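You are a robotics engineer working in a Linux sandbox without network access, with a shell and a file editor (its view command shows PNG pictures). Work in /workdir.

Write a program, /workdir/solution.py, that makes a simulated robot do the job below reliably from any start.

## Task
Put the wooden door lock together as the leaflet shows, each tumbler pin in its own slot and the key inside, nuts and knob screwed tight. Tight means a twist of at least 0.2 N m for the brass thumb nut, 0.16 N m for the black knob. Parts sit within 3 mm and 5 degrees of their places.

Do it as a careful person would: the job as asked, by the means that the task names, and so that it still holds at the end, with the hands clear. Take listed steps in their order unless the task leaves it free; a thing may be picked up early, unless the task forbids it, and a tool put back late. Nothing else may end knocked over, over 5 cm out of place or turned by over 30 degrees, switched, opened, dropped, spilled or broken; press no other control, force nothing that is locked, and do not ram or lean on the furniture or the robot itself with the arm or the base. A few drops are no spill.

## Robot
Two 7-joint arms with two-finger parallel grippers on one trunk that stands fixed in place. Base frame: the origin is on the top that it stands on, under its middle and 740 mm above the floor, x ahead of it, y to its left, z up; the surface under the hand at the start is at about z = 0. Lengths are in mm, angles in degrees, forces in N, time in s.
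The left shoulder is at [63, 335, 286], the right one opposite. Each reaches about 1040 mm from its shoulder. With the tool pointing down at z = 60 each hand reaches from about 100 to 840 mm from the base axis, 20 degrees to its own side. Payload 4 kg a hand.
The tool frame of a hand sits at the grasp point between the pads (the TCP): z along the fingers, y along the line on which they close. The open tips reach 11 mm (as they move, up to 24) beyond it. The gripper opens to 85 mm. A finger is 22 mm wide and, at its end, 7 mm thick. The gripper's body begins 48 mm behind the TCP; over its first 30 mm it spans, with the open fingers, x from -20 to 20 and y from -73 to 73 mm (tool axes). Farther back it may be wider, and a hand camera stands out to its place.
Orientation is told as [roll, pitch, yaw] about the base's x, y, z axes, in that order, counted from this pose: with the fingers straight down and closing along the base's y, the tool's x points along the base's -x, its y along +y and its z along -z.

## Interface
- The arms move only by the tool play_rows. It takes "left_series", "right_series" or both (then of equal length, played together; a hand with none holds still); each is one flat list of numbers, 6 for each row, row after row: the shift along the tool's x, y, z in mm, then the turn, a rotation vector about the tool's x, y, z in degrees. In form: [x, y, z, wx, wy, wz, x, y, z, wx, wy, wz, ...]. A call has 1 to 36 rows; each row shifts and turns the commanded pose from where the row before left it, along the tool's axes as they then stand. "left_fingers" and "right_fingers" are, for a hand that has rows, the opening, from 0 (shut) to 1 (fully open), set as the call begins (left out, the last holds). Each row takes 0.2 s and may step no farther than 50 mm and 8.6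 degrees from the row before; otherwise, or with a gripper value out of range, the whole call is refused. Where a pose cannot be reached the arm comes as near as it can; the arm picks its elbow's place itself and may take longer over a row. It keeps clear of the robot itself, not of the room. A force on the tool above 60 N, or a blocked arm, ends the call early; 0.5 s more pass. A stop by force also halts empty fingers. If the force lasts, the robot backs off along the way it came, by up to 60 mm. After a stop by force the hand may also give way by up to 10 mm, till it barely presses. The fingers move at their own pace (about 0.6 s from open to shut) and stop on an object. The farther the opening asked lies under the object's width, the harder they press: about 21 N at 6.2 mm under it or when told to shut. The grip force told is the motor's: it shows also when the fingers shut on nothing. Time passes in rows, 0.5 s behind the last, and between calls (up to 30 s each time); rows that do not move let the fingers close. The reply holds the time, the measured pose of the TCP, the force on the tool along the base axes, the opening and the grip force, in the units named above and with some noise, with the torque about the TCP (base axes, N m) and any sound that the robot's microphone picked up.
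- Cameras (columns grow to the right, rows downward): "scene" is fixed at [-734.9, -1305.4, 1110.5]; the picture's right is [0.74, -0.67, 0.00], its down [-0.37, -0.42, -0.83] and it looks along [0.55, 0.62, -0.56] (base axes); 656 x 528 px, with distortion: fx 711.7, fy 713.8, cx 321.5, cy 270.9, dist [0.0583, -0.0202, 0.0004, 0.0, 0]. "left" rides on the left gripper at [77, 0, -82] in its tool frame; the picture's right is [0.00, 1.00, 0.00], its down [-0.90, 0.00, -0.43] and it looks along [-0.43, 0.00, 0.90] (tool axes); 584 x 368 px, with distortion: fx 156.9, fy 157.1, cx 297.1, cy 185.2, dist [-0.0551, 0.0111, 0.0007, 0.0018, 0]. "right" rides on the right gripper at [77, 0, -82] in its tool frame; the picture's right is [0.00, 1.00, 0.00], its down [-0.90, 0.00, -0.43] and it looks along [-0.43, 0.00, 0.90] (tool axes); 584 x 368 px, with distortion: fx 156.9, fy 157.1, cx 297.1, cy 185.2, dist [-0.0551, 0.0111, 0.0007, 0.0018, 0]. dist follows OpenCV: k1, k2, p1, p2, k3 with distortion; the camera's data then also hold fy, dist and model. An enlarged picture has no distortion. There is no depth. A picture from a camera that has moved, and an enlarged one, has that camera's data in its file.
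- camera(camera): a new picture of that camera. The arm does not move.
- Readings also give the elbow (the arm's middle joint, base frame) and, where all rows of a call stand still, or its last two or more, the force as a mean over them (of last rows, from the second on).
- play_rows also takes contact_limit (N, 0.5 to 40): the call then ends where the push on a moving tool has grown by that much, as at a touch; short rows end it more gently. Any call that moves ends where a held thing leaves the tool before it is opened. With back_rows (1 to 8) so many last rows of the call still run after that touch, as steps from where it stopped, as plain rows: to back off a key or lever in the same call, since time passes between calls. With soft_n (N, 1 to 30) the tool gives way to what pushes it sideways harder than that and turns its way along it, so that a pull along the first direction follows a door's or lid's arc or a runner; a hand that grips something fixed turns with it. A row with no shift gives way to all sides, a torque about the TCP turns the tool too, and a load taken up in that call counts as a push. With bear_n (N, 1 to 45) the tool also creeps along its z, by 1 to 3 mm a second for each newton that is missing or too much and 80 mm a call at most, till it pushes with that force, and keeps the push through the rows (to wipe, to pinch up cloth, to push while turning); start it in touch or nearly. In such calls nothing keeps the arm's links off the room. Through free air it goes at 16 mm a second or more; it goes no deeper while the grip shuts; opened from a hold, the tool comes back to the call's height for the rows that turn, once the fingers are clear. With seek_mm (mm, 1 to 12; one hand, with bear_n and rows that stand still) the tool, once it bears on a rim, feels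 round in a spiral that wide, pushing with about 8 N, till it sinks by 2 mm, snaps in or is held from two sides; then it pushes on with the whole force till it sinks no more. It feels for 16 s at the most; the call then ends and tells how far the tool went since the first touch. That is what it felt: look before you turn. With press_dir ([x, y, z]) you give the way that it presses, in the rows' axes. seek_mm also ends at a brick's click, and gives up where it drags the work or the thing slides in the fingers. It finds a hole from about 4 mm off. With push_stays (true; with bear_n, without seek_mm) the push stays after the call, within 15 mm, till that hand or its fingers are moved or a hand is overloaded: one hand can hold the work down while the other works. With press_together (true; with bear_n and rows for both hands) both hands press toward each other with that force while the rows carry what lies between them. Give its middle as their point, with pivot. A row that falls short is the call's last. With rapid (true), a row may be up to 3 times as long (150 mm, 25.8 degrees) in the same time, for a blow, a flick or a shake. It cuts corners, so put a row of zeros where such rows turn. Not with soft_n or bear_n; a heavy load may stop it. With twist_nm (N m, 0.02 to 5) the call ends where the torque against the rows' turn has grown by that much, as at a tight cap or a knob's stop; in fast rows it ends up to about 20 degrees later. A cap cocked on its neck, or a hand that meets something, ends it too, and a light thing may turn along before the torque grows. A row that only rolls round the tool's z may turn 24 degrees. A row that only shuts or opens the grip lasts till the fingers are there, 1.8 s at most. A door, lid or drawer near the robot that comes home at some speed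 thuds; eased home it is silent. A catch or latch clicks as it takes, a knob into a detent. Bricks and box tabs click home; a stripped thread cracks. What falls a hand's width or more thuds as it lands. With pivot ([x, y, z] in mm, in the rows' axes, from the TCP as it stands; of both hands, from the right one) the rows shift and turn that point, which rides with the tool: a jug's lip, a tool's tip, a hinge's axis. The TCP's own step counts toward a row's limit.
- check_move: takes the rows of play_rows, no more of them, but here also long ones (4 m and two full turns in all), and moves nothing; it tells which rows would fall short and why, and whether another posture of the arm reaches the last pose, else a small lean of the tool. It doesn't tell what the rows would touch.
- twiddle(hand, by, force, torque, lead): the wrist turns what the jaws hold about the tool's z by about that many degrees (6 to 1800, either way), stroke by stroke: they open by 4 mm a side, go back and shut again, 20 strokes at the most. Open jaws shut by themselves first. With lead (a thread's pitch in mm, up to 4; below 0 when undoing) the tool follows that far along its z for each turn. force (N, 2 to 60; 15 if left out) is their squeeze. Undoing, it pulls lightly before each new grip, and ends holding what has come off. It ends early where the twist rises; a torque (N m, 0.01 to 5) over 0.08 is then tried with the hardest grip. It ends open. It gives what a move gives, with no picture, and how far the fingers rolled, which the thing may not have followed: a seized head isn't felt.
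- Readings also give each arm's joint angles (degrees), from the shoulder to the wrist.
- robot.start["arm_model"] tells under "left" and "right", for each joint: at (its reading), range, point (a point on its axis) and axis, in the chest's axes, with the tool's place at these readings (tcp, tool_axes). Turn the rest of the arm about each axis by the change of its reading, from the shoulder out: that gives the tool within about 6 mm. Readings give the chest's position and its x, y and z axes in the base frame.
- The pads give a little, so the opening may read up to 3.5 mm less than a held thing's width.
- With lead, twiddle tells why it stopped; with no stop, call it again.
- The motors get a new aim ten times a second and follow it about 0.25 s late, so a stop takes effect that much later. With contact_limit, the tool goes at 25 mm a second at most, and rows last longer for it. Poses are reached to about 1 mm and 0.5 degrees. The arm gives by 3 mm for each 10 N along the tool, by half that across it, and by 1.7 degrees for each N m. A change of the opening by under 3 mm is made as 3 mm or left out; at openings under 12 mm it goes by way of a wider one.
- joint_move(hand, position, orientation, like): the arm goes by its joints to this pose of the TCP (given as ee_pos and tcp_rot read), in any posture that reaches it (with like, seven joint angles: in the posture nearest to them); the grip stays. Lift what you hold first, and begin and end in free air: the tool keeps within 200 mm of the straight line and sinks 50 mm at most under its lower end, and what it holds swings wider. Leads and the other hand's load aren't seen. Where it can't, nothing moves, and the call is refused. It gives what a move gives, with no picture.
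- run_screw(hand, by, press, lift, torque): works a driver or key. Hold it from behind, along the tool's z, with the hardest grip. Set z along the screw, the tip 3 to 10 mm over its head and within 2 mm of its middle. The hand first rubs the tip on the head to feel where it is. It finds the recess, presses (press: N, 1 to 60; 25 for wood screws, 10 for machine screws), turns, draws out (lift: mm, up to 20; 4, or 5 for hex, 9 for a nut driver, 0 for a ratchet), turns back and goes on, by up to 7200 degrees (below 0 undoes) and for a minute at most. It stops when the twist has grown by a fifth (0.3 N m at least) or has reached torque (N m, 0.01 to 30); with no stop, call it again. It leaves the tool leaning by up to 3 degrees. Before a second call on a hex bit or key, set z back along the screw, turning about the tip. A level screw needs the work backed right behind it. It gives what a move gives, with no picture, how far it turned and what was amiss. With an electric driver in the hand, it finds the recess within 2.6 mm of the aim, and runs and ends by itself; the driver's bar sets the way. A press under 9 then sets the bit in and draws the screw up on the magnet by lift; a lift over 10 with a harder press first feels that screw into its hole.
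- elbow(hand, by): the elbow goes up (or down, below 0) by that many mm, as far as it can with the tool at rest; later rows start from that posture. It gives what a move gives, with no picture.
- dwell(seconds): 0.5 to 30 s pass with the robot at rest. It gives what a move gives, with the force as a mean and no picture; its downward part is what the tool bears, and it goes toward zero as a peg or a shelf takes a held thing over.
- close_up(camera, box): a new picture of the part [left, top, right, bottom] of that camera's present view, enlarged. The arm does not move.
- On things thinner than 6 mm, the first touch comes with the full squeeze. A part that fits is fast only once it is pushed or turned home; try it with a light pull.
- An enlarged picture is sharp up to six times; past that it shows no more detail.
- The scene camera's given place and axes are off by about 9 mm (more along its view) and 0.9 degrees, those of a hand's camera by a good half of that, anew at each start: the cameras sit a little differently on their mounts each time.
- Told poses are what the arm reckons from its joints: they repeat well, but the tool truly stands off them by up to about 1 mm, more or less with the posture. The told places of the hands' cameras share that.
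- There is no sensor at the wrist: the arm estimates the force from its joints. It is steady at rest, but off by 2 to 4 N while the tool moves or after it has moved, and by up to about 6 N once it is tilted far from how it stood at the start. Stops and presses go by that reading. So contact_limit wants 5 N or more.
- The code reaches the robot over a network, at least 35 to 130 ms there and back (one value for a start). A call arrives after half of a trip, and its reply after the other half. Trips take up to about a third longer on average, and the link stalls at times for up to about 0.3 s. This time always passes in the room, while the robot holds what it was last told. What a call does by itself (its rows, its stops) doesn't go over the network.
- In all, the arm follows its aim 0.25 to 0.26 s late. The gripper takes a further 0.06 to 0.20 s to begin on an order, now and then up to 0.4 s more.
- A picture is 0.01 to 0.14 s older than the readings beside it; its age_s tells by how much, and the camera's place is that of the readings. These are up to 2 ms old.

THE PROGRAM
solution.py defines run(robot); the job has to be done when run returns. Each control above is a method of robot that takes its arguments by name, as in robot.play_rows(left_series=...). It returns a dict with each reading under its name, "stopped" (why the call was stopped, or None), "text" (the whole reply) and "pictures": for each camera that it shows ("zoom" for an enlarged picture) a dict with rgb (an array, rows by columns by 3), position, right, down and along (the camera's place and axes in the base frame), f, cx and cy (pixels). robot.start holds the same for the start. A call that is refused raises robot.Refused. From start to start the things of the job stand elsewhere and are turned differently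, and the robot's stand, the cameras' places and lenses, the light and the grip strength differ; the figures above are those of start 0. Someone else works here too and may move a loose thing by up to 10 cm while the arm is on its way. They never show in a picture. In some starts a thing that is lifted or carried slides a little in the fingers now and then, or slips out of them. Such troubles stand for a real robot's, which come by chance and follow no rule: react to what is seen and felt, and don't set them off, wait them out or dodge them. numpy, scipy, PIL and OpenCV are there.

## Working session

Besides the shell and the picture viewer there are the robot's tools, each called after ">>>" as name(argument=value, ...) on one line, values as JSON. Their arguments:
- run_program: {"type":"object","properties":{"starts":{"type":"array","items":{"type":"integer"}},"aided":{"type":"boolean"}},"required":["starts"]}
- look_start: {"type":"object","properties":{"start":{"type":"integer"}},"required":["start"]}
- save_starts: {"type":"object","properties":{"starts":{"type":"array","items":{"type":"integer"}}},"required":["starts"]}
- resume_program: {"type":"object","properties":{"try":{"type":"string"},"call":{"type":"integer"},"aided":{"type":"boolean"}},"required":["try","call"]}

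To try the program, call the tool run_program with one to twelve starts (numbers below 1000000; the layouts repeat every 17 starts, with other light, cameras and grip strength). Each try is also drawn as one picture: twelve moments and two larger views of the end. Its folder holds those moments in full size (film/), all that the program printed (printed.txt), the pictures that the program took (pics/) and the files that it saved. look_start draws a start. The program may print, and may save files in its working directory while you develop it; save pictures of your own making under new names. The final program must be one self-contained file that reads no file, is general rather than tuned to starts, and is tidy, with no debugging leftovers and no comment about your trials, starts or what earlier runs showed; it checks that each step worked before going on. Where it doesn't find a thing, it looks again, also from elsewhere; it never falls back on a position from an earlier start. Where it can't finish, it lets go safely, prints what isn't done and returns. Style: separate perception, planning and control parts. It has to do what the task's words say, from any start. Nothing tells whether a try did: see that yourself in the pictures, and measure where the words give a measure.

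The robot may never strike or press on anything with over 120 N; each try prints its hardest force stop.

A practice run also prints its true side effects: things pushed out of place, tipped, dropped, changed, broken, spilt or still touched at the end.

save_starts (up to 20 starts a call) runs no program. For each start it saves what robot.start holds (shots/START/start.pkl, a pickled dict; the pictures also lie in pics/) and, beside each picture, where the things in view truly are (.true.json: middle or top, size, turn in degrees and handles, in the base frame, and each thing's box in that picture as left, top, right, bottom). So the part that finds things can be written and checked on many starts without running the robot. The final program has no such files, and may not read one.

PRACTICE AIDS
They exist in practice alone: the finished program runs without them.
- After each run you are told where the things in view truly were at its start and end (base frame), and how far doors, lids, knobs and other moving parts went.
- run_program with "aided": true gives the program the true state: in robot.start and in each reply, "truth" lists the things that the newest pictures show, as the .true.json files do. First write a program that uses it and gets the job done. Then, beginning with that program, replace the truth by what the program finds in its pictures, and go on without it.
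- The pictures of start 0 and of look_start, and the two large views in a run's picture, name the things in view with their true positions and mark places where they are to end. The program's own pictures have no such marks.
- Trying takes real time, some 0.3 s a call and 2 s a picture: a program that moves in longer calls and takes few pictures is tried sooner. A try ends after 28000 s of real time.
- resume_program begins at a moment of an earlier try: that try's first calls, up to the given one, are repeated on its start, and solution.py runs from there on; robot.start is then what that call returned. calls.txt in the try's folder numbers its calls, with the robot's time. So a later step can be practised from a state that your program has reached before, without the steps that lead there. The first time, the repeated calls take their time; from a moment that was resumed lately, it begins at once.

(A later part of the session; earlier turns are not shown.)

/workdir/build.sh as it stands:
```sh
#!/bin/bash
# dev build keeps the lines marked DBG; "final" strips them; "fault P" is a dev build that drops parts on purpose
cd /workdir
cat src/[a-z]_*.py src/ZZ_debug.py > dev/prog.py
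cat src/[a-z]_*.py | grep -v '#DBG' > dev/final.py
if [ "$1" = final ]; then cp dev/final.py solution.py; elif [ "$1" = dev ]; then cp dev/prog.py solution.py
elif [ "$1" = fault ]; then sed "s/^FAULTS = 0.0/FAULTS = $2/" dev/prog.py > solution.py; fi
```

```bash
cd /workdir; head -360 src/e_job.py
```

```text
# ======================================================================================
# The job
# ======================================================================================

class Workshop:
    """What is known of the bench, and how the arms get about in it."""

    def __init__(self, robot):
        self.link = Link(robot)
        _LINK[:] = [self.link]  #DBG
        self.arms = {side: Arm(self.link, side) for side in ("left", "right")}
        self.parts = [Part(seat.kind) for kind in KINDS.values() for seat in SEATS if seat.kind is kind]
        self.lock = self.leaflet = None
        self.parks, self.bench, self.misses = {}, [], []

    def other(self, arm):
        return next(other for other in self.arms.values() if other is not arm)

    def bodies(self, but=None):
        """The lock and the parts whose places are known."""
        parts = [(part.kind.shape, part.pose) for part in self.parts if part.pose is not None and part is not but]
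        return [(LOCK, self.lock)] + parts

    def fixtures(self):
        """The leaflet and the wall behind it."""
        if self.leaflet is None:
            return []
        wall = carry(inv(self.lock), place_of(self.leaflet))[1] + LEAFLET_DEPTH
        return [(LEAFLET, self.leaflet), (Shape(boxes=[(-3e3, 3e3, wall, 3e3, 0, 3e3)]), self.lock)]

    def covers(self, but=None):
        """All that may hide something from a camera."""
        return self.bodies(but) + self.fixtures() + TRUNK

    def room(self, arm, but=None, parked=True):
        """An arm's room, with the other arm parked, or else as it stands."""
        other = self.other(arm)
        body = other.kinematics.body(self.parks[other] if parked else other.joints)
        return Room(arm.kinematics, self.bodies(but) + self.fixtures(), body, self.misses)

    def loose(self):
        """The parts that aren't in yet and whose places are known."""
        return [part for part in self.parts if part.pose is not None and not part.seat]

    def neighbours(self, part):
        """The loose parts that lie close to one."""
        return [other for other in self.loose() if other is not part and is_near(part.kind, part.pose, other.kind.shape, other.pose)]

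    def is_threaded(self, kind, pose):
        return any(on_stud(seat, pose, self.lock) for seat in SEATS if seat.kind is kind)

    def in_the_way(self, seat):
        """The parts to be taken off before a seat is filled, the topmost first: strays, and those of later steps."""
        parts = [part for part in self.loose() if not on_bench(part.kind, part.pose) and not self.is_threaded(part.kind, part.pose)]
        parts += [part for part in self.parts if part.seat and part.seat.step > seat.step]
        return sorted(parts, key=lambda part: (STEPS[part.kind.name], carry(part.pose, part.kind.shape.middle)[2]))[::-1]

    def note_place(self, part, pose):
        part.pose = shift(*place_of(pose)) if self.is_threaded(part.kind, pose) else settled(part.kind, pose)
        if on_bench(part.kind, part.pose):
            self.bench.append(carry(part.pose, part.kind.shape.corners)[:, :2])

    def put_in(self, part, seat):
        part.pose, part.seat = self.lock @ seat.pose, seat

    def free_places(self, part, landing):
        """Poses on bare bench where a part could be set down as in `landing`: roomy ones near the lock first.

        The bench is known to reach to all that stands on it, and to be bare as far as the kit lies."""
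        feet = [arm.kinematics.shoulder for arm in self.arms.values()] + list(carry(self.lock, LOCK.corners))
        feet += [] if self.leaflet is None else list(carry(self.leaflet, [(-210, 0, 0), (210, 0, 0)]))
        bench, things, places = Delaunay(np.concatenate(self.bench + [np.array(feet)[:, :2]])), self.covers(part), []
        spots = carry(self.lock, sorted(grid(np.arange(-560, 421 - part.kind.shape.radius, 35), np.arange(-250, 271, 35), [0]), key=norm))
        yaws = [0] if part.kind.turns == ROUND and lean(landing) < 25 else range(0, 360, 45)
        for spot, yaw in itertools.product(spots[bench.find_simplex(spots[:, :2]) >= 0], yaws):
            pose = shift(*spot) @ spin(Z, heading(self.lock) + yaw) @ landing
            points = carry(pose, part.kind.shape.skin)
            if (bench.find_simplex(points[:, :2]) >= 0).all() and (gap := clearance(points, things, 70, -np.inf)) >= 20:
                places.append((gap // 35, pose))
        return [pose for _, pose in sorted(places, key=lambda place: -place[0])]

    def travel(self, arm, joints, tool=None, load=None):
        """Take the arm to a posture along a clear way. `tool` is the exact pose to end in."""
        if tool is not None:
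            joints = arm.kinematics.follow(joints, tool)
        for _ in range(3):
            for way in Router(self.room(arm, parked=False), arm.joints, joints, arm.opening, load).ways():
                stops = [(stop, None) for stop in way[:-1]] + [(way[-1], tool)]
                if len(way) > 2: note("  way", len(way))  #DBG
                reached = len(list(itertools.takewhile(lambda stop: arm.swing_to(*stop), stops)))
                if reached == len(stops):
                    return
                if reached:
                    break
        raise Setback(f"the {arm.side} arm finds no clear way")

    def is_parked(self, arm):
        return np.abs(arm.joints - self.parks[arm])[:6].max() < 8

    def park(self, arm):
        if not self.is_parked(arm):
            self.travel(arm, np.r_[self.parks[arm][:6], np.clip(arm.joints[6], -100, 100)])

    def send(self, arm, joints, tool=None):
        """Get the other arm out of the way, and this one to a posture."""
        self.park(self.other(arm))
        self.travel(arm, joints, tool)


class Scout:
    """Takes the cameras about to find the lock and its parts."""

    SURVEYS = ((0, 0, 0), (-110, -70, 0), (110, 70, 0))

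    def __init__(self, shop):
        self.shop, self.arm = shop, None

    def get_bearings(self):
        """Find the lock and the leaflet roughly, and choose where each arm is out of the way."""
        shop = self.shop
        for _ in range(4):
            pictures = [arm.picture() for arm in shop.arms.values()]
            rough = [find_lock([picture]) for picture in pictures]
            seen = best_of(find_lock([arm.picture(surroundings(LOCK, seen.pose, 40))])
                           for arm, seen in zip(shop.arms.values(), rough) if seen.support)
            note("lock", seen.support and show(seen.pose), seen.support)  #DBG
            if seen.support > LIKELY:
                shop.lock = levelled(seen.pose)
                shop.leaflet = find_leaflet(pictures, shop.lock)
            if shop.leaflet is not None:
                break
            for arm in shop.arms.values():
                arm.move(lifted(arm.aim @ spin(Z, -np.sign(arm.joints[6] * arm.kinematics.sign) * 60), 25))
        if shop.lock is None:
            raise Setback("the lock's base is nowhere to be seen")
        for arm in shop.arms.values():
            shop.parks[arm] = shop.room(arm, parked=False).parking(carry(shop.lock, LOCK.corners))

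    def calibrate(self, arm):
        """Measure where the camera sits on the hand, by looking at the lock from several sides."""
        shop, views = self.shop, []
        wrists = np.sign(arm.joints[6]) * np.array([135, 45, -45, -135, -90, 0, 90])
        for wrist, (distance, aside) in zip(wrists, itertools.cycle(((290, 90), (240, -90), (290, -90), (240, 90)))):
            self.take_stand(carry(shop.lock, LOCK.middle), distance, [arm], lambda joints, _: abs(joints[6] - wrist) / 3, aside)
            picture = arm.picture(surroundings(LOCK, shop.lock))
            seen = find_lock([picture])
            seen = fit(LOCK, seen.pose, [picture], UNBOUND) if seen.support else seen
            note("view", seen.support)  #DBG
            if seen.support > SURE:
                views.append((picture, seen.pose))
            if len(views) == 4:
                break
        if len(views) < 2:
            raise Setback(f"the {arm.side} camera can't make out the lock")
        arm.camera.mount, shop.lock = solve_mount(arm.camera, views)
        note("MOUNT", show(inv(arm.camera.told_mount) @ arm.camera.mount), show(shop.lock))  #DBG

    def stands(self, target, distance, arms, dislike=lambda joints, eye: 0.0, aside=0.0):
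        """Where a camera sees the target from, as (cost, arm, posture)."""
        return [(cost + 6 * self.shop.is_parked(arm), arm, joints) for arm in arms
                for cost, joints in self.shop.room(arm).viewpoints(target, distance, arm.joints, dislike, aside)]

    def take_stand(self, target, distance, arms=None, *wishes):
        """Bring a camera to where it sees the target. Its arm is then the scout's arm."""
        options = self.stands(target, distance, arms or self.shop.arms.values(), *wishes)
        if not options:
            raise Setback("no camera gets a view of the place")
        _, self.arm, joints = min(options, key=lambda option: option[0])
        self.shop.send(self.arm, joints)
        self.arm.open_wide()

    def look_over(self, spots, half, distance):
        """Close-ups of squares of the bench around the spots."""
        pictures, spots, arms = [], list(spots), self.shop.arms.values()
        square = grid([-half, 0, half], [-half, 0, half], [0]) @ self.shop.lock[:3, :3].T
        while options := [(*option, i) for i, spot in enumerate(spots) for option in self.stands(spot, distance, arms)]:
            _, arm, joints, i = min(options, key=lambda option: option[0])
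            self.shop.send(arm, joints)
            arm.open_wide()
            view = View(arm.camera, arm.tool, arm.opening)
            seen = [k for k, spot in enumerate(spots) if k == i or (
                norm(spot[:2] - view.eye[:2, 3]) < 0.75 * distance and view.shows(spot + 0.9 * square).all())]
            pictures += [arm.picture(spots[k] + square) for k in seen]
            spots = [spot for k, spot in enumerate(spots) if k not in seen]
        return pictures

    def survey(self, offset=SURVEYS[0], first=False):
        """Look over the whole bench for the parts whose places aren't known. At first they are all upright."""
        shop = self.shop
        pictures = self.look_over(carry(shop.lock, grid([-560, -280, 0, 290], [-110, 180], [0]) + offset), 175, 400)
        if first and shop.leaflet is not None:
            shop.leaflet = sight_leaflet(shop.leaflet, pictures)
        plan = PlanView(pictures, shop.lock, (-720, -300), (470, 400), 2.0, shop.covers())
        keep("stock", pictures, lock=shop.lock, leaflet=shop.leaflet, low=(-720, -300), high=(470, 400))  #DBG
        for part in shop.parts if first else ():
            seen = best_of(find_parts(part.kind, plan, shop.bodies(), [UPRIGHT], 10))
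            note("stock", part.kind.name, seen.support and show(seen.pose), seen.support)  #DBG
            if seen.support > SURE:
                shop.note_place(part, seen.pose)
        for part in [part for part in shop.parts if part.pose is None]:
            leads = find_parts(part.kind, plan, shop.bodies(), part.kind.rests[:1 if first else None], 20)
            for lead in distinct(leads, 60, 180)[:4]:
                if part.pose is None:
                    self.hunt(part, place_of(lead.pose), reach=70, distance=220, views=1)

    def scan(self, arm, part, place, reach):
        """A plan of close-ups that would show a part within reach of a place, from where the arm stands."""
        radius, centre = part.kind.shape.radius, shift(*place[:2])
        half, view = reach + radius, View(arm.camera, arm.tool, arm.opening)
        count = int(np.ceil(half / max(110, 2 * radius)))
        steps = (2 * np.arange(count) + 1 - count) * half / count
        tile = grid([-1, 0, 1], [-1, 0, 1], [0, 0.3]) * (half / count + 10)
        tiles = [carry(centre, tile + offset) for offset in grid(steps, steps, [0])]
        pictures = [arm.picture(tile[view.shows(tile)]) for tile in tiles if view.shows(tile).sum() > 5]
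        keep("wide", pictures, kind=part.kind.name, place=place, reach=reach, others=[(s.boxes, s.drums, p) for s, p in self.shop.covers(part)])  #DBG
        return PlanView(pictures, centre, (-half, -half), (half, half), 1.5 if radius < 30 else 2.0, self.shop.covers(part))

    def search_bench(self, arm, part, plan):
        """The best sighting of a part on the bench in a plan, borne out by a close-up."""
        kind, sightings = part.kind, []
        for lead in distinct(find_parts(kind, plan, self.shop.bodies(part), kind.rests, 4), 5, 25)[:4]:
            picture = arm.picture(surroundings(kind.shape, lead.pose, 20))
            seen = sight_loose(kind, lead.pose, picture, plan.covers)
            sightings.append(Sighting(seen.pose, seen.support * tint_match(kind, seen.pose, picture, bench_colour([plan]))))
            note("lead", kind.name, show(lead.pose), lead.support, "->", show(seen.pose), seen.support, sightings[-1].support)  #DBG
            keep("lead", [picture], kind=kind.name, guess=lead.pose, pose=seen.pose)  #DBG
            if sightings[-1].support > CLEAR:
                break
        return best_of(sightings)

    def search_heights(self, part, plans, place, reach):
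        """The best sighting of a part that lies on other things, in the plans from several stands and a close-up."""
        kind, covers, stands, sightings = part.kind, plans[0].covers, [plan.pictures for plan in plans], []
        for lead in distinct(find_perched(kind, stands, place, reach + kind.shape.radius, covers), 5, 25)[:3]:
            picture = self.arm.picture(surroundings(kind.shape, lead.pose, 15))
            seen = sight_jointly(kind, lead.pose, [picture, *itertools.chain(*stands[:-1])], covers)
            match = tint_match(kind, seen.pose, picture, bench_colour(plans))
            sightings.append(Sighting(seen.pose, seen.support * (0.7 + 0.3 * match)))
            note("perch", kind.name, show(lead.pose), lead.support, "->", show(seen.pose), seen.support, match)  #DBG
            keep("perch", [picture], kind=kind.name, guess=lead.pose, pose=seen.pose)  #DBG
            if sightings[-1].support > BEYOND_DOUBT:
                break
        return best_of(sightings)

    def search_round(self, part, hint, place, reach, distance, views):
        """The best sighting of a part at a hinted pose or around a place, from one side after another."""
        def nearness(_, eye):
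            return sum(max(0.0, 110 - norm((eye - place_of(plan.pictures[0].eye))[:2])) / 3 for plan in plans)

        plans, best = [], Sighting(None, 0.0)
        for _ in range(views):
            with contextlib.suppress(Setback):
                self.take_stand(place * (1, 1, 0), distance, None, nearness)
                if hint is not None and (best := best_of([best, self.glance(self.arm, part, hint)])).support > CLEAR:
                    return best
                plan = self.scan(self.arm, part, place, reach)
                if plan.bench:
                    plans.append(plan)
                    best = best_of([best, self.search_bench(self.arm, part, plan)])
            if best.support > CLEAR:
                return best
        return best_of([best, self.search_heights(part, plans, place, reach)]) if len(plans) > 1 else best

    def hunt(self, part, place, reach=170, distance=280, views=3):
        """Look for a part around a place, and once more where that leaves a doubt."""
        hint, part.pose = part.pose, None
        seen = self.search_round(part, hint, place, reach, distance, views)
        if FAINT < seen.support < (SURE + CLEAR) / 2 and views > 1:
            place = carry(seen.pose, part.kind.shape.middle)
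            seen = best_of([seen, self.search_round(part, None, place, 50, distance - 40, views)])
        note("HUNT", part.kind.name, seen.support and show(seen.pose @ shift(*part.kind.shape.middle)), seen.support, true_of(part.kind, place if seen.pose is None else place_of(seen.pose)))  #DBG
        if seen.support > (LIKELY if seen.support and on_bench(part.kind, seen.pose) else SURE):
            self.shop.note_place(part, seen.pose)

    def recover(self, part, place):
        """Look for a part that has got away near a place, and at the loose ones that it may have pushed."""
        part.lost_at = place
        self.hunt(part, place)
        for other in self.shop.neighbours(part) if part.pose is not None else ():
            with contextlib.suppress(Setback):
                self.check_resting(self.arm, other)

    def find(self, seat):
        """The parts that could go in a seat and whose places are known, after as many looks as that takes."""
        def known():
            return [part for part in self.shop.loose() if part.kind is seat.kind]

        part = next(part for part in self.shop.parts if part.kind is seat.kind and not part.seat)
        for offset, place in zip(self.SURVEYS, (place_of(self.shop.lock), part.lost_at, None)):
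            if not known():
                self.survey(offset)
            if not known() and place is not None:
                self.hunt(part, place, reach=220, distance=330)
        if not known():
            raise Setback(f"the {seat.kind.name} is nowhere to be seen")
        return known()

    def glance(self, arm, part, pose):
        """The sighting of a loose part in a close-up of where it should be."""
        picture = arm.picture(surroundings(part.kind.shape, pose))
        seen = sight_loose(part.kind, pose, picture, self.shop.covers(part))
        note("resting", part.kind.name, show(inv(pose) @ seen.pose), seen.support)  #DBG
        keep("resting", [picture], kind=part.kind.name, guess=pose, pose=seen.pose)  #DBG
        return seen

    def check_resting(self, arm, part):
        """Look at a part that the hand is about to take, and for it if it isn't as it was."""
        known = part.pose
        seen = self.glance(arm, part, known)
        if seen.support < (CLEAR if on_bench(part.kind, known) else SURE):
            other = self.search_bench(arm, part, self.scan(arm, part, place_of(known), 110))
            seen = other if other.support > seen.support + 0.05 else seen
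        if seen.support < (LIKELY + SURE) / 2:
            raise Setback(f"the {part.kind.name} isn't where it was")
        self.shop.note_place(part, seen.pose)

    def check_held(self, arm, part, held, covers=()):
        """Look at the part in the hand. Gives its pose in the tool's frame."""
        shape = part.kind.shape
        near = shape.skin[norm(carry(held, shape.skin), axis=1) < 110]
        picture = arm.picture(carry(arm.tool @ held, grid(*zip(near.min(0) - 8, near.max(0) + 8))))
        seen = sight_held(part.kind, picture.tool @ held, [picture], covers)
        note("held", part.kind.name, show(shift(0, 0, -18) @ inv(picture.tool) @ seen.pose @ inv(held) @ shift(0, 0, 18)), seen.support, arm.opening)  #DBG
        keep("held", [picture], kind=part.kind.name, guess=picture.tool @ held, pose=seen.pose)  #DBG
        if seen.support < LIKELY:
            raise Setback(f"the {part.kind.name} can't be made out in the hand")
        return inv(picture.tool) @ seen.pose

    def check_lock(self, arm, point, covers=()):
        """Where the lock stands as this arm reckons in its present posture, above all around a point."""
        shop = self.shop
        covers = [(part.kind.shape, part.pose) for part in shop.parts if part.seat] + list(covers)
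        view = View(arm.camera, arm.tool, arm.opening)
        edges = carry(shop.lock, LOCK.edges_from(carry(inv(shop.lock), place_of(view.eye)))[0])
        edges = edges[view.shows(edges, covers)]
        picture = arm.picture(np.r_[[point], edges[np.argsort(norm(edges - point, axis=1))[:250]]])
        frame = shift(*point) @ spin(Z, heading(shop.lock))
        seen = fit(LOCK, shop.lock, [picture], FIXED, (2.5, 1.5, 0.8, 0.5), covers, frame)
        note("lockfit", show(inv(shop.lock) @ seen.pose), seen.support)  #DBG
        keep("lockfit", [picture], guess=shop.lock, pose=seen.pose, covers=[(s.boxes, s.drums, p) for s, p in covers])  #DBG
        return seen.pose if seen.support > LIKELY else shop.lock

    def check_seated(self, arm, part, seat, lock):
        """Look at a part in a seat. Gives how far it is off, or None if it isn't seen there."""
        goal = lock @ seat.pose
        picture = arm.picture(surroundings(part.kind.shape, goal))
        seen = sight_seated(seat, goal, picture, self.shop.bodies(part))
        note("CHECK", part.kind.name, show(inv(goal) @ seen.pose), seen.support)  #DBG
        keep("check", [picture], kind=part.kind.name, guess=goal, pose=seen.pose)  #DBG
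        return seat_error(part.kind, seen.pose, goal) if seen.support > LIKELY else None

    def review(self):
        """Look over the parts that are in and in sight. Those that are found elsewhere count as loose again."""
        shop, middle = self.shop, carry(self.shop.lock, (0, 0, 45))
        self.take_stand(middle, 240)
        arm = self.arm
        view, lock, doubtful = View(arm.camera, arm.tool, arm.opening), self.check_lock(arm, middle), []
        for part in [part for part in shop.parts if part.seat]:
```

```bash
cd /workdir; tail -n +361 src/e_job.py; cat src/ZZ_debug.py; cat dev/s.sh
```

```text
            if view.shows(carry(part.pose, part.kind.shape.core + 2 * Z), shop.bodies(part)).mean() > 0.15:
                error = self.check_seated(arm, part, part.seat, lock)
                doubtful += [part] * (error is None or not in_seat(error))
        for part in doubtful:
            seat, part.seat = part.seat, None
            self.hunt(part, place_of(part.pose), reach=60, distance=230)
            if part.pose is None or in_place(seat, part.pose, shop.lock):
                shop.put_in(part, seat)


class Handling:
    """One transfer of a part, from the hand's coming to its leaving."""

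    def __init__(self, shop, scout, transfer):
        self.shop, self.scout, self.transfer = shop, scout, transfer
        self.arm, self.part, self.seat = shop.arms[transfer.side], transfer.part, transfer.seat
        self.held = None
        self.opening = transfer.pick.opening

    def carry_out(self):
        if not self.take():
            return
        if self.transfer.put is None:
            self.leave_squared()
        elif not self.arm.holds(self.transfer.width):
            raise Setback(f"the fingers didn't close on the {self.part.kind.name}")
        elif self.seat is None:
            self.carry_over()
            self.set_down(self.transfer.put)
        elif on_stud(self.seat, self.part.pose, self.shop.lock):
            self.finish(self.shop.lock, again=True)
        else:
            self.carry_over()
            self.finish(self.insert())

    def take(self):
        """Close the fingers on the part. Tells whether it still lay as planned."""
        arm, part, pick = self.arm, self.part, self.transfer.pick
        on_part = inv(part.pose) @ pick.pose @ pick.hold
        planned = part.pose @ on_part
        self.shop.send(arm, pick.posture, above(planned, pick.rise))
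        arm.set_fingers(pick.opening)
        self.scout.check_resting(arm, part)
        tool = part.pose @ self.unturned(on_part, planned)
        if not alike(tool, planned, 6, 6):
            return False
        arm.move(above(tool, min(LAST_STRETCH, pick.rise)))
        if arm.feel(tool):
            raise Setback(f"the fingers met something on their way to the {part.kind.name}")
        seen = self.scout.glance(arm, part, part.pose)
        if seen.support < LIKELY or not alike(UPRIGHT, seat_error(part.kind, seen.pose, part.pose), 4, 5):
            raise Setback(f"the {part.kind.name} has been moved")
        arm.set_fingers(0)
        note("gripped", arm.opening, arm.reading("gripper_force"))  #DBG
        return True

    def leave_squared(self):
        """Let go of a part that the fingers have only turned into line, and see how it lies."""
        self.part.pose = self.transfer.pick.pose
        self.let_go(self.transfer.pick)
        self.scout.check_resting(self.arm, self.part)

    def unturned(self, on_part, planned):
        """The tool's pose on the part, for the turn of the part that is nearest to the plan."""
        turns = range(0, 360, 2) if self.part.kind.turns == ROUND else self.part.kind.turns
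        return max((spin(Z, turn) @ on_part for turn in turns), key=lambda pose: np.trace(
            (inv(planned) @ self.part.pose @ pose)[:3, :3]))

    def load(self):
        """Points of the held part in the tool's frame, or None."""
        return None if self.held is None else carry(self.held, self.part.kind.shape.skin)

    def rise(self, height):
        arm = self.arm
        arm.move(self.shop.room(arm, self.part).way_up(arm.aim, height, arm.opening, self.load()), 20)

    def carry_over(self):
        arm, pick = self.arm, self.transfer.pick
        self.held, self.part.pose = inv(pick.hold), None
        self.rise(pick.rise)
        self.held = self.scout.check_held(arm, self.part, self.held)
        inject(self)  #DBG
        self.bring(self.transfer.put)

    def bring(self, access):
        """Carry the part over the place where it is to go."""
        hover = lifted(access.pose @ inv(self.held), access.rise)
        self.shop.travel(self.arm, access.posture, hover, self.load())

    def let_go(self, access):
        arm, self.held, self.opening = self.arm, None, access.opening
        arm.move(lifted(arm.aim, max(0.0, arm.tool[2, 3] - arm.aim[2, 3])))
        arm.set_fingers(access.opening)
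        hold = arm.aim
        arm.move(above(hold, 14), 5)
        if lean(hold @ spin(X, 90)) < 85:
            arm.move(above(hold, LAST_STRETCH), 5)
        arm.move(above(hold, access.rise), 20)

    def set_down(self, access):
        arm = self.arm
        self.held = self.scout.check_held(arm, self.part, self.held)
        tool = access.pose @ inv(self.held)
        if arm.feel(lifted(tool, 5)) and arm.tool[2, 3] > tool[2, 3] + 7:
            raise Setback(f"something is in the way of the {self.part.kind.name}")
        arm.feel(lifted(tool, -2), 1.5)
        self.let_go(access)
        self.shop.note_place(self.part, fallen(self.part.kind, access.pose))
        self.scout.check_resting(arm, self.part)

    def insert(self):
        """Lower the held part into its seat, or onto its stud. Gives the lock's pose as this arm reckons."""
        arm, part, seat, scout = self.arm, self.part, self.seat, self.scout
        local = inv(self.shop.lock) @ self.transfer.put.pose
        depth = seat.rim - local[2, 3]

        def error():
            return inv(lock @ local) @ arm.tool @ self.held

        def is_in():
            return error()[2, 3] < (depth - 2.5 if seat.thread else 1.5) and lean(error()) < 3

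        for nudge in ((0, 0), (0, 0), (0.6, 0.6), (-0.6, -0.6), (0.6, -0.6), (-0.6, 0.6)):
            for height in (depth + 4, depth + 3):
                self.held = scout.check_held(arm, part, self.held)
                point = place_of(arm.tool) * (1, 1, 0) + seat.rim * Z
                lock = scout.check_lock(arm, point, [(part.kind.shape, arm.tool @ self.held)])
                tool = lock @ shift(*nudge) @ local @ inv(self.held)
                note("off", show(error()))  #DBG
                arm.move(lifted(tool, height), 15)
            touched = arm.feel(lifted(tool, 4), 2.5) or arm.feel(lifted(tool, -2), 1.5)
            note("down", touched, show(error()), arm.reading("wrist_force"))  #DBG
            if seat.thread and touched and not is_in():
                arm.seek()
            self.held = scout.check_held(arm, part, self.held, self.shop.bodies())
            note("seated", show(error()))  #DBG
            if is_in():
                return lock
            arm.move(lifted(arm.aim, depth + 12 - error()[2, 3]), 10)
        raise Setback(f"the {part.kind.name} doesn't go in")

    def screw(self, lock):
        """Turn the held part down its stud, stroke by stroke, till it has stood fast three times running.

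        A last stroke goes on to half as much twist again, or till the fingers slip."""
        arm, thread, put = self.arm, self.seat.thread, self.transfer.put
        self.held, self.opening = None, put.opening
        point = place_of(lock @ self.seat.pose)
        midway = shift(*point) @ spin(Z, heading(put.pose)) @ put.hold
        (back, forth), height = put.sweep, self.part.pose[2, 3] - point[2]
        angle, stops = 0.0, 0
        while stops < 3 and height > -3 * thread.pitch:
            sink = np.clip(height, 0, thread.pitch * (forth - angle) / 360)
            turned, stopped = arm.turn(point, forth - angle, sink, twist_nm=thread.twist)
            angle, height = angle + turned, height - thread.pitch * max(turned, 20) / 360
            stops = 1 + stops * (turned < 50) if stopped and "torque" in stopped else 0
            note("stroke", round(turned), 0, height, stops)  #DBG
            arm.set_fingers(put.opening)
            arm.home_in(lifted(about(point, -angle) @ midway, max(height, 0)))
            arm.turn(point, -back - angle)
            angle = -back
            arm.set_fingers(0)
            if not arm.holds(self.transfer.width):
                raise Setback(f"the {self.part.kind.name} is off its stud")
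        arm.turn(point, back + min(forth, 24), twist_nm=1.5 * thread.twist)
        note("stroke", round(back + heading(midway @ inv(arm.tool))), 0, height, 9)  #DBG

    def finish(self, lock, again=False):
        """Screw the part tight if it has a thread, let go of it and see that it sits.

        A screwed part that seems to stand a little high is left to be turned again, but only once."""
        part, seat = self.part, self.seat
        if seat.thread:
            part.pose = part.pose if self.held is None else self.arm.tool @ self.held
            lock = shift(*(place_of(part.pose) - place_of(lock @ seat.pose))[:2]) @ lock
            self.screw(lock)
        self.let_go(self.transfer.put)
        part.pose = lock @ seat.pose
        error = self.scout.check_seated(self.arm, part, seat, lock)
        if error is None or not (seat.thread or in_seat(error)):
            raise Setback(f"the {part.kind.name} doesn't sit")
        if seat.thread and error[2, 3] > (2.6 if again else 1.2):
            part.pose = lifted(part.pose, error[2, 3])
        else:
            self.shop.put_in(part, seat)

    def back_out(self):
        """After a setback: put down what is still held, get the hand clear, and look for the part."""
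        arm, part = self.arm, self.part
        if self.held is not None:
            arm.set_fingers(0)
            if arm.holds(self.transfer.width):
                self.put_back()
        place = place_of(arm.tool if part.pose is None else part.pose)
        arm.set_fingers(max(self.opening, arm.opening))
        if arm.aim[2, 3] < 110:
            arm.move(above(arm.aim, 15), 5)
        self.rise(max(5.0, 125 - arm.aim[2, 3]))
        self.scout.recover(part, place)

    def put_back(self):
        """Set the part down where it came from or, failing that, right where the hand is."""
        arm = self.arm
        with contextlib.suppress(Setback):
            self.rise(np.clip(CLEAR_OF_STUDS - carry(arm.aim, self.load())[:, 2].min(), 1, 60))
            self.bring(self.transfer.pick)
        if arm.holds(self.transfer.width):
            arm.feel(lifted(arm.aim, -carry(arm.aim, self.load())[:, 2].min() - 2))
        self.held = None


class Job:
    """The leaflet's steps, one after another."""

    TRIES, DEAD_END = 20, 5
    REVIEWED_STEPS = (3, 4)

    def __init__(self, robot):
        self.shop = Workshop(robot)
        self.scout = Scout(self.shop)
        self.review_due = False

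    def empty_seats(self):
        return [seat for seat in SEATS if not any(part.seat is seat for part in self.shop.parts)]

    def choose(self, parts, ways):
        """The best transfer of any of the parts, by the first of the planner's ways that yields one. Or None."""
        shop, planners = self.shop, []
        for part in parts:
            rooms = {side: shop.room(arm, part) for side, arm in shop.arms.items()}
            seat = next(seat for seat in self.empty_seats() if seat.kind is part.kind)
            planners.append(Planner(rooms, {side: arm.joints for side, arm in shop.arms.items()}, part, seat, shop.lock, shop.free_places))
        return next(filter(None, (cheapest(map(way, planners)) for way in ways)), None)

    def plan(self, seat):
        """The next transfer towards filling a seat, or None if the work has to be looked at anew."""
        shop, parts = self.shop, self.scout.find(seat)
        for part in parts:
            if in_place(seat, part.pose, shop.lock):
                return shop.put_in(part, seat)
        if in_the_way := shop.in_the_way(seat):
            parts, ways = in_the_way[:1], [Planner.relay, Planner.righting]
            parts[0].seat = None
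        elif self.review_due:
            self.review_due = False
            return self.scout.review()
        elif threaded := [part for part in parts if on_stud(seat, part.pose, shop.lock)]:
            parts, ways = threaded, [Planner.resumed]
        else:
            ways = [Planner.direct, Planner.relay, Planner.skewed, Planner.righting]
        transfer = self.choose(parts, ways) or self.choose(shop.neighbours(parts[0]), [Planner.righting])
        if transfer is None:
            shop.misses.clear()
            self.scout.recover(parts[0], place_of(parts[0].pose))
            raise Setback(f"no hand gets at the {parts[0].kind.name}")
        return transfer

    def advance(self, seat):
        transfer = self.plan(seat)
        if transfer:
            note("PLAN", transfer.part.kind.name, transfer.side, "relay" * (transfer.seat is None), "tilt", lean(transfer.pick.pose @ transfer.pick.hold), transfer.put and (round(lean(transfer.put.pose @ transfer.put.hold)), round(lean(transfer.put.pose)), transfer.put.opening, transfer.put.sweep), transfer.cost, transfer.pick.opening)  #DBG
            handling = Handling(self.shop, self.scout, transfer)
            try:
                handling.carry_out()
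            except Setback as setback:
                note("SETBACK", setback, show(handling.arm.tool), handling.arm.opening)  #DBG
                print(f"Trying again: {setback}.")
                save_state(self.shop, handling)  #DBG
                self.shop.misses.append(transfer.pick.pose @ transfer.pick.hold)
                self.review_due |= transfer.part.pose is None and not seat.thread and seat is not SEATS[0]
                handling.back_out()

    def prepare(self):
        self.scout.get_bearings()
        for arm in self.shop.arms.values():
            self.scout.calibrate(arm)
        self.scout.survey(first=True)

    def assemble(self):
        tries = Counter()
        while seats := self.empty_seats():
            seat = seats[0]
            tries[id(seat)] += 1
            if tries[id(seat)] > self.TRIES:
                raise Setback(f"the {seat.kind.name} won't go in its place")
            save_state(self.shop)  #DBG
            try:
                self.advance(seat)
                self.review_due |= seat.step in self.REVIEWED_STEPS and all(other.step > seat.step for other in self.empty_seats())
            except Setback as setback:
                tries[id(seat)] += self.DEAD_END
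                note("SETBACK outer", setback)  #DBG
                print(f"Trying again: {setback}.")

    def withdraw(self):
        """Get both hands clear of the work."""
        for arm in self.shop.parks:
            with contextlib.suppress(Setback):
                self.shop.park(arm)


def run(robot):
    job = Job(robot)
    try:
        job.prepare()
        job.assemble()
        print("The lock is together.")
    except Setback as setback:
        note("FAILED", setback)  #DBG
        print(f"Given up: {setback}. Not in place: {', '.join(seat.kind.name for seat in job.empty_seats())}.")
    job.withdraw()


import pickle, time, os, sys
np.set_printoptions(suppress=True, precision=2, linewidth=200)
_LINK = []
def note(*a):
    t = _LINK[0].readings["time_s"] if _LINK else 0
    with open("log.txt", "a") as f:
        print(f"{t:7.1f} #{_CALLS[0]}", *[np.round(x, 2) if isinstance(x, (float, np.floating)) else x for x in a], file=f)
def pack(p):
    return dict(rgb=p.rgb, f=p.lens.focal[0], cx=p.lens.centre[0], cy=p.lens.centre[1], tool=p.tool, mount=p.camera.mount, opening=p.opening)
def unpack(d):
    cam = Camera.__new__(Camera); cam.mount = d["mount"]; cam.told_mount = d["mount"]; cam.lens = Lens(d)
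    e = d["tool"] @ d["mount"]
    return Picture(dict(d, position=e[:3, 3], right=e[:3, 0], down=e[:3, 1], along=e[:3, 2]), cam, d["tool"][:3, 3], d.get("opening", 85))
_N = [0]
def keep(name, pictures, **more):
    _N[0] += 1
    os.makedirs("k", exist_ok=True)
    pickle.dump(dict(more, pictures=[pack(p) for p in pictures], truth=_LINK[0].readings.get("truth")), open(f"k/{_N[0]:03d}_{name}.pkl", "wb"))
    note("kept", f"{_N[0]:03d}_{name}")
def show(pose):
    t = to_twist(pose)
    return "[%.2f %.2f %.2f | %.2f %.2f %.2f]" % tuple(t)

_CALLS = [0]
def heard(control, reply):
    _CALLS[0] += 1
    for line in reply.get("text", "").split("\n"):
        if any(w in line.lower() for w in ("sound", "heard", "thud", "click", "crack")):
            note("  HEARD", line)

def save_state(shop, handling=None):
    os.makedirs("st", exist_ok=True)
    start = {k: v for k, v in shop.link.robot.start.items() if k != "pictures"}
    start["pictures"] = {s: dict(shop.link.robot.start["pictures"][s], rgb=np.zeros((368, 584, 0), np.uint8)) for s in shop.arms}
    d = dict(start=start, readings={k: v for k, v in shop.link.readings.items() if k != "pictures"}, lock=shop.lock, leaflet=shop.leaflet, bench=shop.bench, parks={a.side: j for a, j in shop.parks.items()},
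             mounts={s: a.camera.mount for s, a in shop.arms.items()}, aims={s: a.aim for s, a in shop.arms.items()},
             parts=[(p.pose, next((i for i, s in enumerate(SEATS) if s is p.seat), None)) for p in shop.parts], calls=_CALLS[0])
    if handling:
        T = handling.transfer
        d["handling"] = (T.side, shop.parts.index(T.part), T.width, tuple(T.pick), tuple(T.put), next((i for i, s in enumerate(SEATS) if s is T.seat), None), handling.held, handling.opening)
    pickle.dump(d, open(f"st/{_CALLS[0]:04d}{'h' if handling else ''}.pkl", "wb"))

def load_state(robot, d):
    class Proxy:
        start = d["start"]
        def __getattr__(self, name): return getattr(robot, name)
    job = Job(Proxy()); shop = job.shop
    shop.link.readings.update(d["readings"]); _CALLS[0] = d["calls"]
    shop.lock, shop.leaflet, shop.bench = d["lock"], d["leaflet"], d["bench"]
    for s, a in shop.arms.items():
        shop.parks[a], a.camera.mount, a.aim = d["parks"][s], d["mounts"][s], d["aims"][s]
    for p, (pose, i) in zip(shop.parts, d["parts"]):
        p.pose, p.seat = pose, None if i is None else SEATS[i]
    handling = None
    if "handling" in d:
        side, k, width, pick, put, i, held, opening = d["handling"]
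        handling = Handling(shop, job.scout, Transfer(0, side, shop.parts[k], width, Access(*pick), Access(*put), None if i is None else SEATS[i]))
        handling.held, handling.opening = held, opening
    return job, handling

FAULTS = 0.0
_RNG = np.random.default_rng()
_DROPS = Counter()
def inject(h):
    """Practice only: let the part fall somewhere along its way."""
    name = h.part.kind.name
    if h.seat is None or _DROPS[name] >= (2 if name == "nut" else 1) or _RNG.random() > FAULTS:
        return
    _DROPS[name] += 1
    arm, put = h.arm, h.transfer.put
    router = Router(h.shop.room(arm, parked=False), arm.joints, put.posture, arm.opening, h.load())
    way = [arm.joints] + next(router.ways())
    at = _RNG.uniform(0.35, 1.0) * (len(way) - 1); i = min(int(at), len(way) - 2)
    for stop in way[1:i + 1] + [way[i] + (at - i) * (way[i + 1] - way[i])]:
        arm.swing_to(stop)
    tilted = lifted(arm.aim, _RNG.uniform(5, 40)) @ spin(_RNG.normal(size=3) * (1, 1, 0), 9.0 if h.part.kind.shape.radius < 60 else 3.0)
    if router.room.hand_clearance(tilted, 60, h.load()) > 8 and arm.kinematics.stretch(tilted) < 700:
        arm.move(tilted)
    arm.set_fingers(min(85, h.transfer.width + 8)); arm.set_fingers(0)
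    raise Setback("INJECTED drop")

def true_of(kind, place):
    word = {"front board": "front board", "bar": "sliding bar", "key": "key", "nut": "nut", "knob": "knob"}.get(kind.name, kind.name.replace(" pin", " tumbler"))
    T = [t for t in _LINK[0].readings.get("truth") or [] if word in t["name"]]
    T = sorted(T, key=lambda t: norm(np.array(t["centre"][:2]) - place[:2]))[:1]
    return [{k: v for k, v in t.items() if k not in ("name", "box", "size", "handles", "boxes")} for t in T]
#!/bin/bash
# short summary of the runs with this prefix
for d in /workdir/runs/$1*; do echo "== $(basename $d) t=$(tail -1 $d/log.txt | cut -c1-14) | $(tail -1 $d/printed.txt | cut -c1-200)"; grep -E "SETBACK|FAILED|HUNT|HEARD|seek|REFUSED" $d/log.txt | cut -c1-${2:-170}; done
```

```bash
cd /workdir; ./build.sh fault 0.6; python3 -c "import ast;ast.parse(open('solution.py').read())"; cat dev/names.py; python3 dev/names.py; grep -n "^FAULTS" solution.py; ls runs | tail -5
```

```text
import ast,builtins,sys
src=open(sys.argv[1] if len(sys.argv)>1 else '/workdir/dev/prog.py').read(); t=ast.parse(src)
defined=set(dir(builtins)); top=set()
for n in ast.walk(t):
    if isinstance(n,(ast.FunctionDef,ast.ClassDef)): defined.add(n.name); top.add(n.name)
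    if isinstance(n,ast.Name) and isinstance(n.ctx,ast.Store): defined.add(n.id); top.add(n.id)
    if isinstance(n,ast.arg): defined.add(n.arg)
    if isinstance(n,(ast.Import,ast.ImportFrom)): x={(a.asname or a.name).split('.')[0] for a in n.names}; defined|=x; top|=x
    if isinstance(n,ast.ExceptHandler) and n.name: defined.add(n.name)
used={n.id for n in ast.walk(t) if isinstance(n,ast.Name) and isinstance(n.ctx,ast.Load)}|{n.attr for n in ast.walk(t) if isinstance(n,ast.Attribute)}
print('undefined',{n.id for n in ast.walk(t) if isinstance(n,ast.Name) and n.id not in defined},'unused',top-used)
undefined set() unused {'_', 'load_state', '__getattr__', 'time', 'run'}
2397:FAULTS = 0.6
022_start20
022_start22
022_start25
022_start28
022_start32
```

>>> run_program(starts=[52,54,58], aided=true)

```text
start 52: the program ran to its end; ended at 3095 s after 1801 calls; force stops 0; side effects: none; picture: runs/023_start52/film.png
truly, at the start (base frame, mm): notched sliding bar middle [162.0, 78.0, 18.0], turned 94.0 degrees; red tumbler pin middle [263.0, 105.0, 12.0], turned -95.0 degrees; cream tumbler pin middle [80.0, -24.0, 12.0], turned -169.0 degrees; black tumbler pin middle [444.0, 145.0, 12.0], turned 14.0 degrees; yellow tumbler pin middle [249.0, 154.0, 12.0], turned -114.0 degrees; toothed wooden key middle [359.0, 53.0, 6.0], turned -90.0 degrees; lock front board middle [933.0, -72.0, 15.0], turned 115.0 degrees; brass thumb nut middle [676.0, 152.0, 7.0], turned -80.0 degrees; brass thumb nut middle [527.0, 135.0, 7.0], turned -27.0 degrees; brass thumb nut middle [729.0, -200.0, 7.0], turned -138.0 degrees; brass thumb nut middle [782.0, -106.0, 7.0], turned 98.0 degrees; black knob middle [72.0, 122.0, 16.0], turned -59.0 degrees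; lock leaflet middle [481.0, 313.0, 133.0], turned 1.0 degrees
truly, at the end (base frame, mm): notched sliding bar middle [604.0, -35.0, 42.0], turned 0.0 degrees; red tumbler pin middle [545.0, 10.0, 36.0], turned 0.0 degrees; black tumbler pin middle [605.0, 9.0, 36.0], turned 0.0 degrees; yellow tumbler pin middle [635.0, 9.0, 36.0], turned 0.0 degrees; toothed wooden key middle [542.0, 7.0, 42.0], turned 0.0 degrees; lock front board middle [590.0, -4.0, 64.0], turned -180.0 degrees; brass thumb nut middle [502.0, 54.0, 69.0], turned -121.0 degrees; brass thumb nut middle [678.0, 54.0, 68.0], turned 153.0 degrees; brass thumb nut middle [541.0, 27.0, 69.0], turned -142.0 degrees; brass thumb nut middle [678.0, -64.0, 69.0], turned 91.0 degrees; black knob middle [72.0, 122.0, 16.0], turned -59.0 degrees; lock leaflet middle [481.0, 313.0, 133.0], turned 1.0 degrees
Trying again: INJECTED drop.
Trying again: INJECTED drop.
Trying again: INJECTED drop.
Trying again: INJECTED drop.
Trying again: INJECTED drop.
Trying again: INJECTED drop.
Trying again: the nut isn't where it was.
Trying again: the nut isn't where it was.
Trying again: the left arm finds no clear way.
Trying again: the nut has been moved.
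Trying again: the nut isn't where it was.
Trying again: the nut isn't where it was.
Trying again: the left arm finds no clear way.
Trying again: the left arm finds no clear way.
Trying again: the nut isn't where it was.
Given up: the nut won't go in its place. Not in place: nut, knob.

start 54: the program ran to its end; ended at 2175 s after 1205 calls; force stops 0; side effects: none; picture: runs/023_start54/film.png
truly, at the start (base frame, mm): notched sliding bar middle [427.0, 316.0, 18.0], turned -1.0 degrees; red tumbler pin middle [156.0, 236.0, 12.0], turned 22.0 degrees; cream tumbler pin middle [584.0, 196.0, 12.0], turned 136.0 degrees; black tumbler pin middle [409.0, 368.0, 12.0], turned 102.0 degrees; yellow tumbler pin middle [304.0, 167.0, 12.0], turned 57.0 degrees; toothed wooden key middle [251.0, 60.0, 6.0], turned -2.0 degrees; lock front board middle [388.0, -462.0, 15.0], turned -53.0 degrees; brass thumb nut middle [493.0, -201.0, 7.0], turned -48.0 degrees; brass thumb nut middle [222.0, -182.0, 7.0], turned 26.0 degrees; brass thumb nut middle [509.0, -145.0, 7.0], turned 81.0 degrees; brass thumb nut middle [559.0, -388.0, 7.0], turned -132.0 degrees; black knob middle [234.0, 347.0, 16.0], turned 136.0 degrees; lock leaflet middle [657.0, -104.0, 133.0], turned -91.0 degrees
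truly, at the end (base frame, mm): notched sliding bar middle [315.0, -155.0, 42.0], turned -90.0 degrees; red tumbler pin middle [359.0, -95.0, 36.0], turned -90.0 degrees; cream tumbler pin middle [360.0, -125.0, 36.0], turned -90.0 degrees; black tumbler pin middle [375.0, -183.0, 47.0], turned -90.0 degrees; yellow tumbler pin middle [304.0, 167.0, 12.0], turned 57.0 degrees; toothed wooden key middle [251.0, 60.0, 6.0], turned -2.0 degrees; lock front board middle [388.0, -462.0, 15.0], turned -53.0 degrees; brass thumb nut middle [493.0, -201.0, 7.0], turned -48.0 degrees; brass thumb nut middle [222.0, -182.0, 7.0], turned 26.0 degrees; brass thumb nut middle [509.0, -145.0, 7.0], turned 81.0 degrees; brass thumb nut middle [559.0, -388.0, 7.0], turned -132.0 degrees; black knob middle [234.0, 347.0, 16.0], turned 136.0 degrees; louvre slat middle [320.0, -760.0, 30.0], turned 76.0 degrees
Trying again: INJECTED drop.
Trying again: INJECTED drop.
Trying again: INJECTED drop.
Trying again: the black pin isn't where it was.
Trying again: the black pin isn't where it was.
Trying again: the black pin isn't where it was.
Trying again: the black pin isn't where it was.
Trying again: the black pin isn't where it was.
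Trying again: the black pin isn't where it was.
Trying again: the black pin isn't where it was.
Trying again: the black pin isn't where it was.
Trying again: the black pin isn't where it was.
Trying again: the black pin is nowhere to be seen.
Given up: the black pin won't go in its place. Not in place: black pin, yellow pin, key, front board, nut, nut, nut, nut, knob.

start 58: the program ran to its end; ended at 1289 s after 823 calls; force stops 0; side effects: none; picture: runs/023_start58/film.png
truly, at the start (base frame, mm): notched sliding bar middle [375.0, 155.0, 18.0], turned 0.0 degrees; red tumbler pin middle [513.0, -111.0, 12.0], turned -161.0 degrees; cream tumbler pin middle [352.0, 345.0, 12.0], turned 63.0 degrees; black tumbler pin middle [357.0, 246.0, 12.0], turned 85.0 degrees; yellow tumbler pin middle [201.0, -73.0, 12.0], turned -105.0 degrees; toothed wooden key middle [284.0, 89.0, 6.0], turned -4.0 degrees; lock front board middle [326.0, -588.0, 15.0], turned 170.0 degrees; brass thumb nut middle [499.0, -327.0, 7.0], turned -19.0 degrees; brass thumb nut middle [476.0, -263.0, 7.0], turned -178.0 degrees; brass thumb nut middle [571.0, -494.0, 7.0], turned 99.0 degrees; brass thumb nut middle [558.0, -440.0, 7.0], turned 49.0 degrees; black knob middle [574.0, 200.0, 16.0], turned 150.0 degrees; lock leaflet middle [663.0, -160.0, 133.0], turned -87.0 degrees
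truly, at the end (base frame, mm): notched sliding bar middle [315.0, -255.0, 42.0], turned -90.0 degrees; red tumbler pin middle [359.0, -195.0, 36.0], turned -90.0 degrees; cream tumbler pin middle [360.0, -225.0, 36.0], turned -90.0 degrees; black tumbler pin middle [359.0, -255.0, 36.0], turned -90.0 degrees; yellow tumbler pin middle [360.0, -285.0, 36.0], turned -90.0 degrees; toothed wooden key middle [157.0, -108.0, 6.0], turned -90.0 degrees; lock front board middle [326.0, -588.0, 15.0], turned 170.0 degrees; brass thumb nut middle [499.0, -327.0, 7.0], turned -19.0 degrees; brass thumb nut middle [476.0, -263.0, 7.0], turned -178.0 degrees; brass thumb nut middle [571.0, -494.0, 7.0], turned 99.0 degrees; brass thumb nut middle [558.0, -440.0, 7.0], turned 49.0 degrees; black knob middle [574.0, 200.0, 16.0], turned 150.0 degrees
Trying again: the bar has been moved.
Trying again: INJECTED drop.
Trying again: INJECTED drop.
Trying again: the left arm was stopped: stopped (left hand): the held thing left the tool; the commanded pose is now the measured one.
Trying again: INJECTED drop.
Trying again: INJECTED drop.
Trying again: something is in the way of the key.
Given up: the key won't go in its place. Not in place: key, front board, nut, nut, nut, nut, knob.
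```

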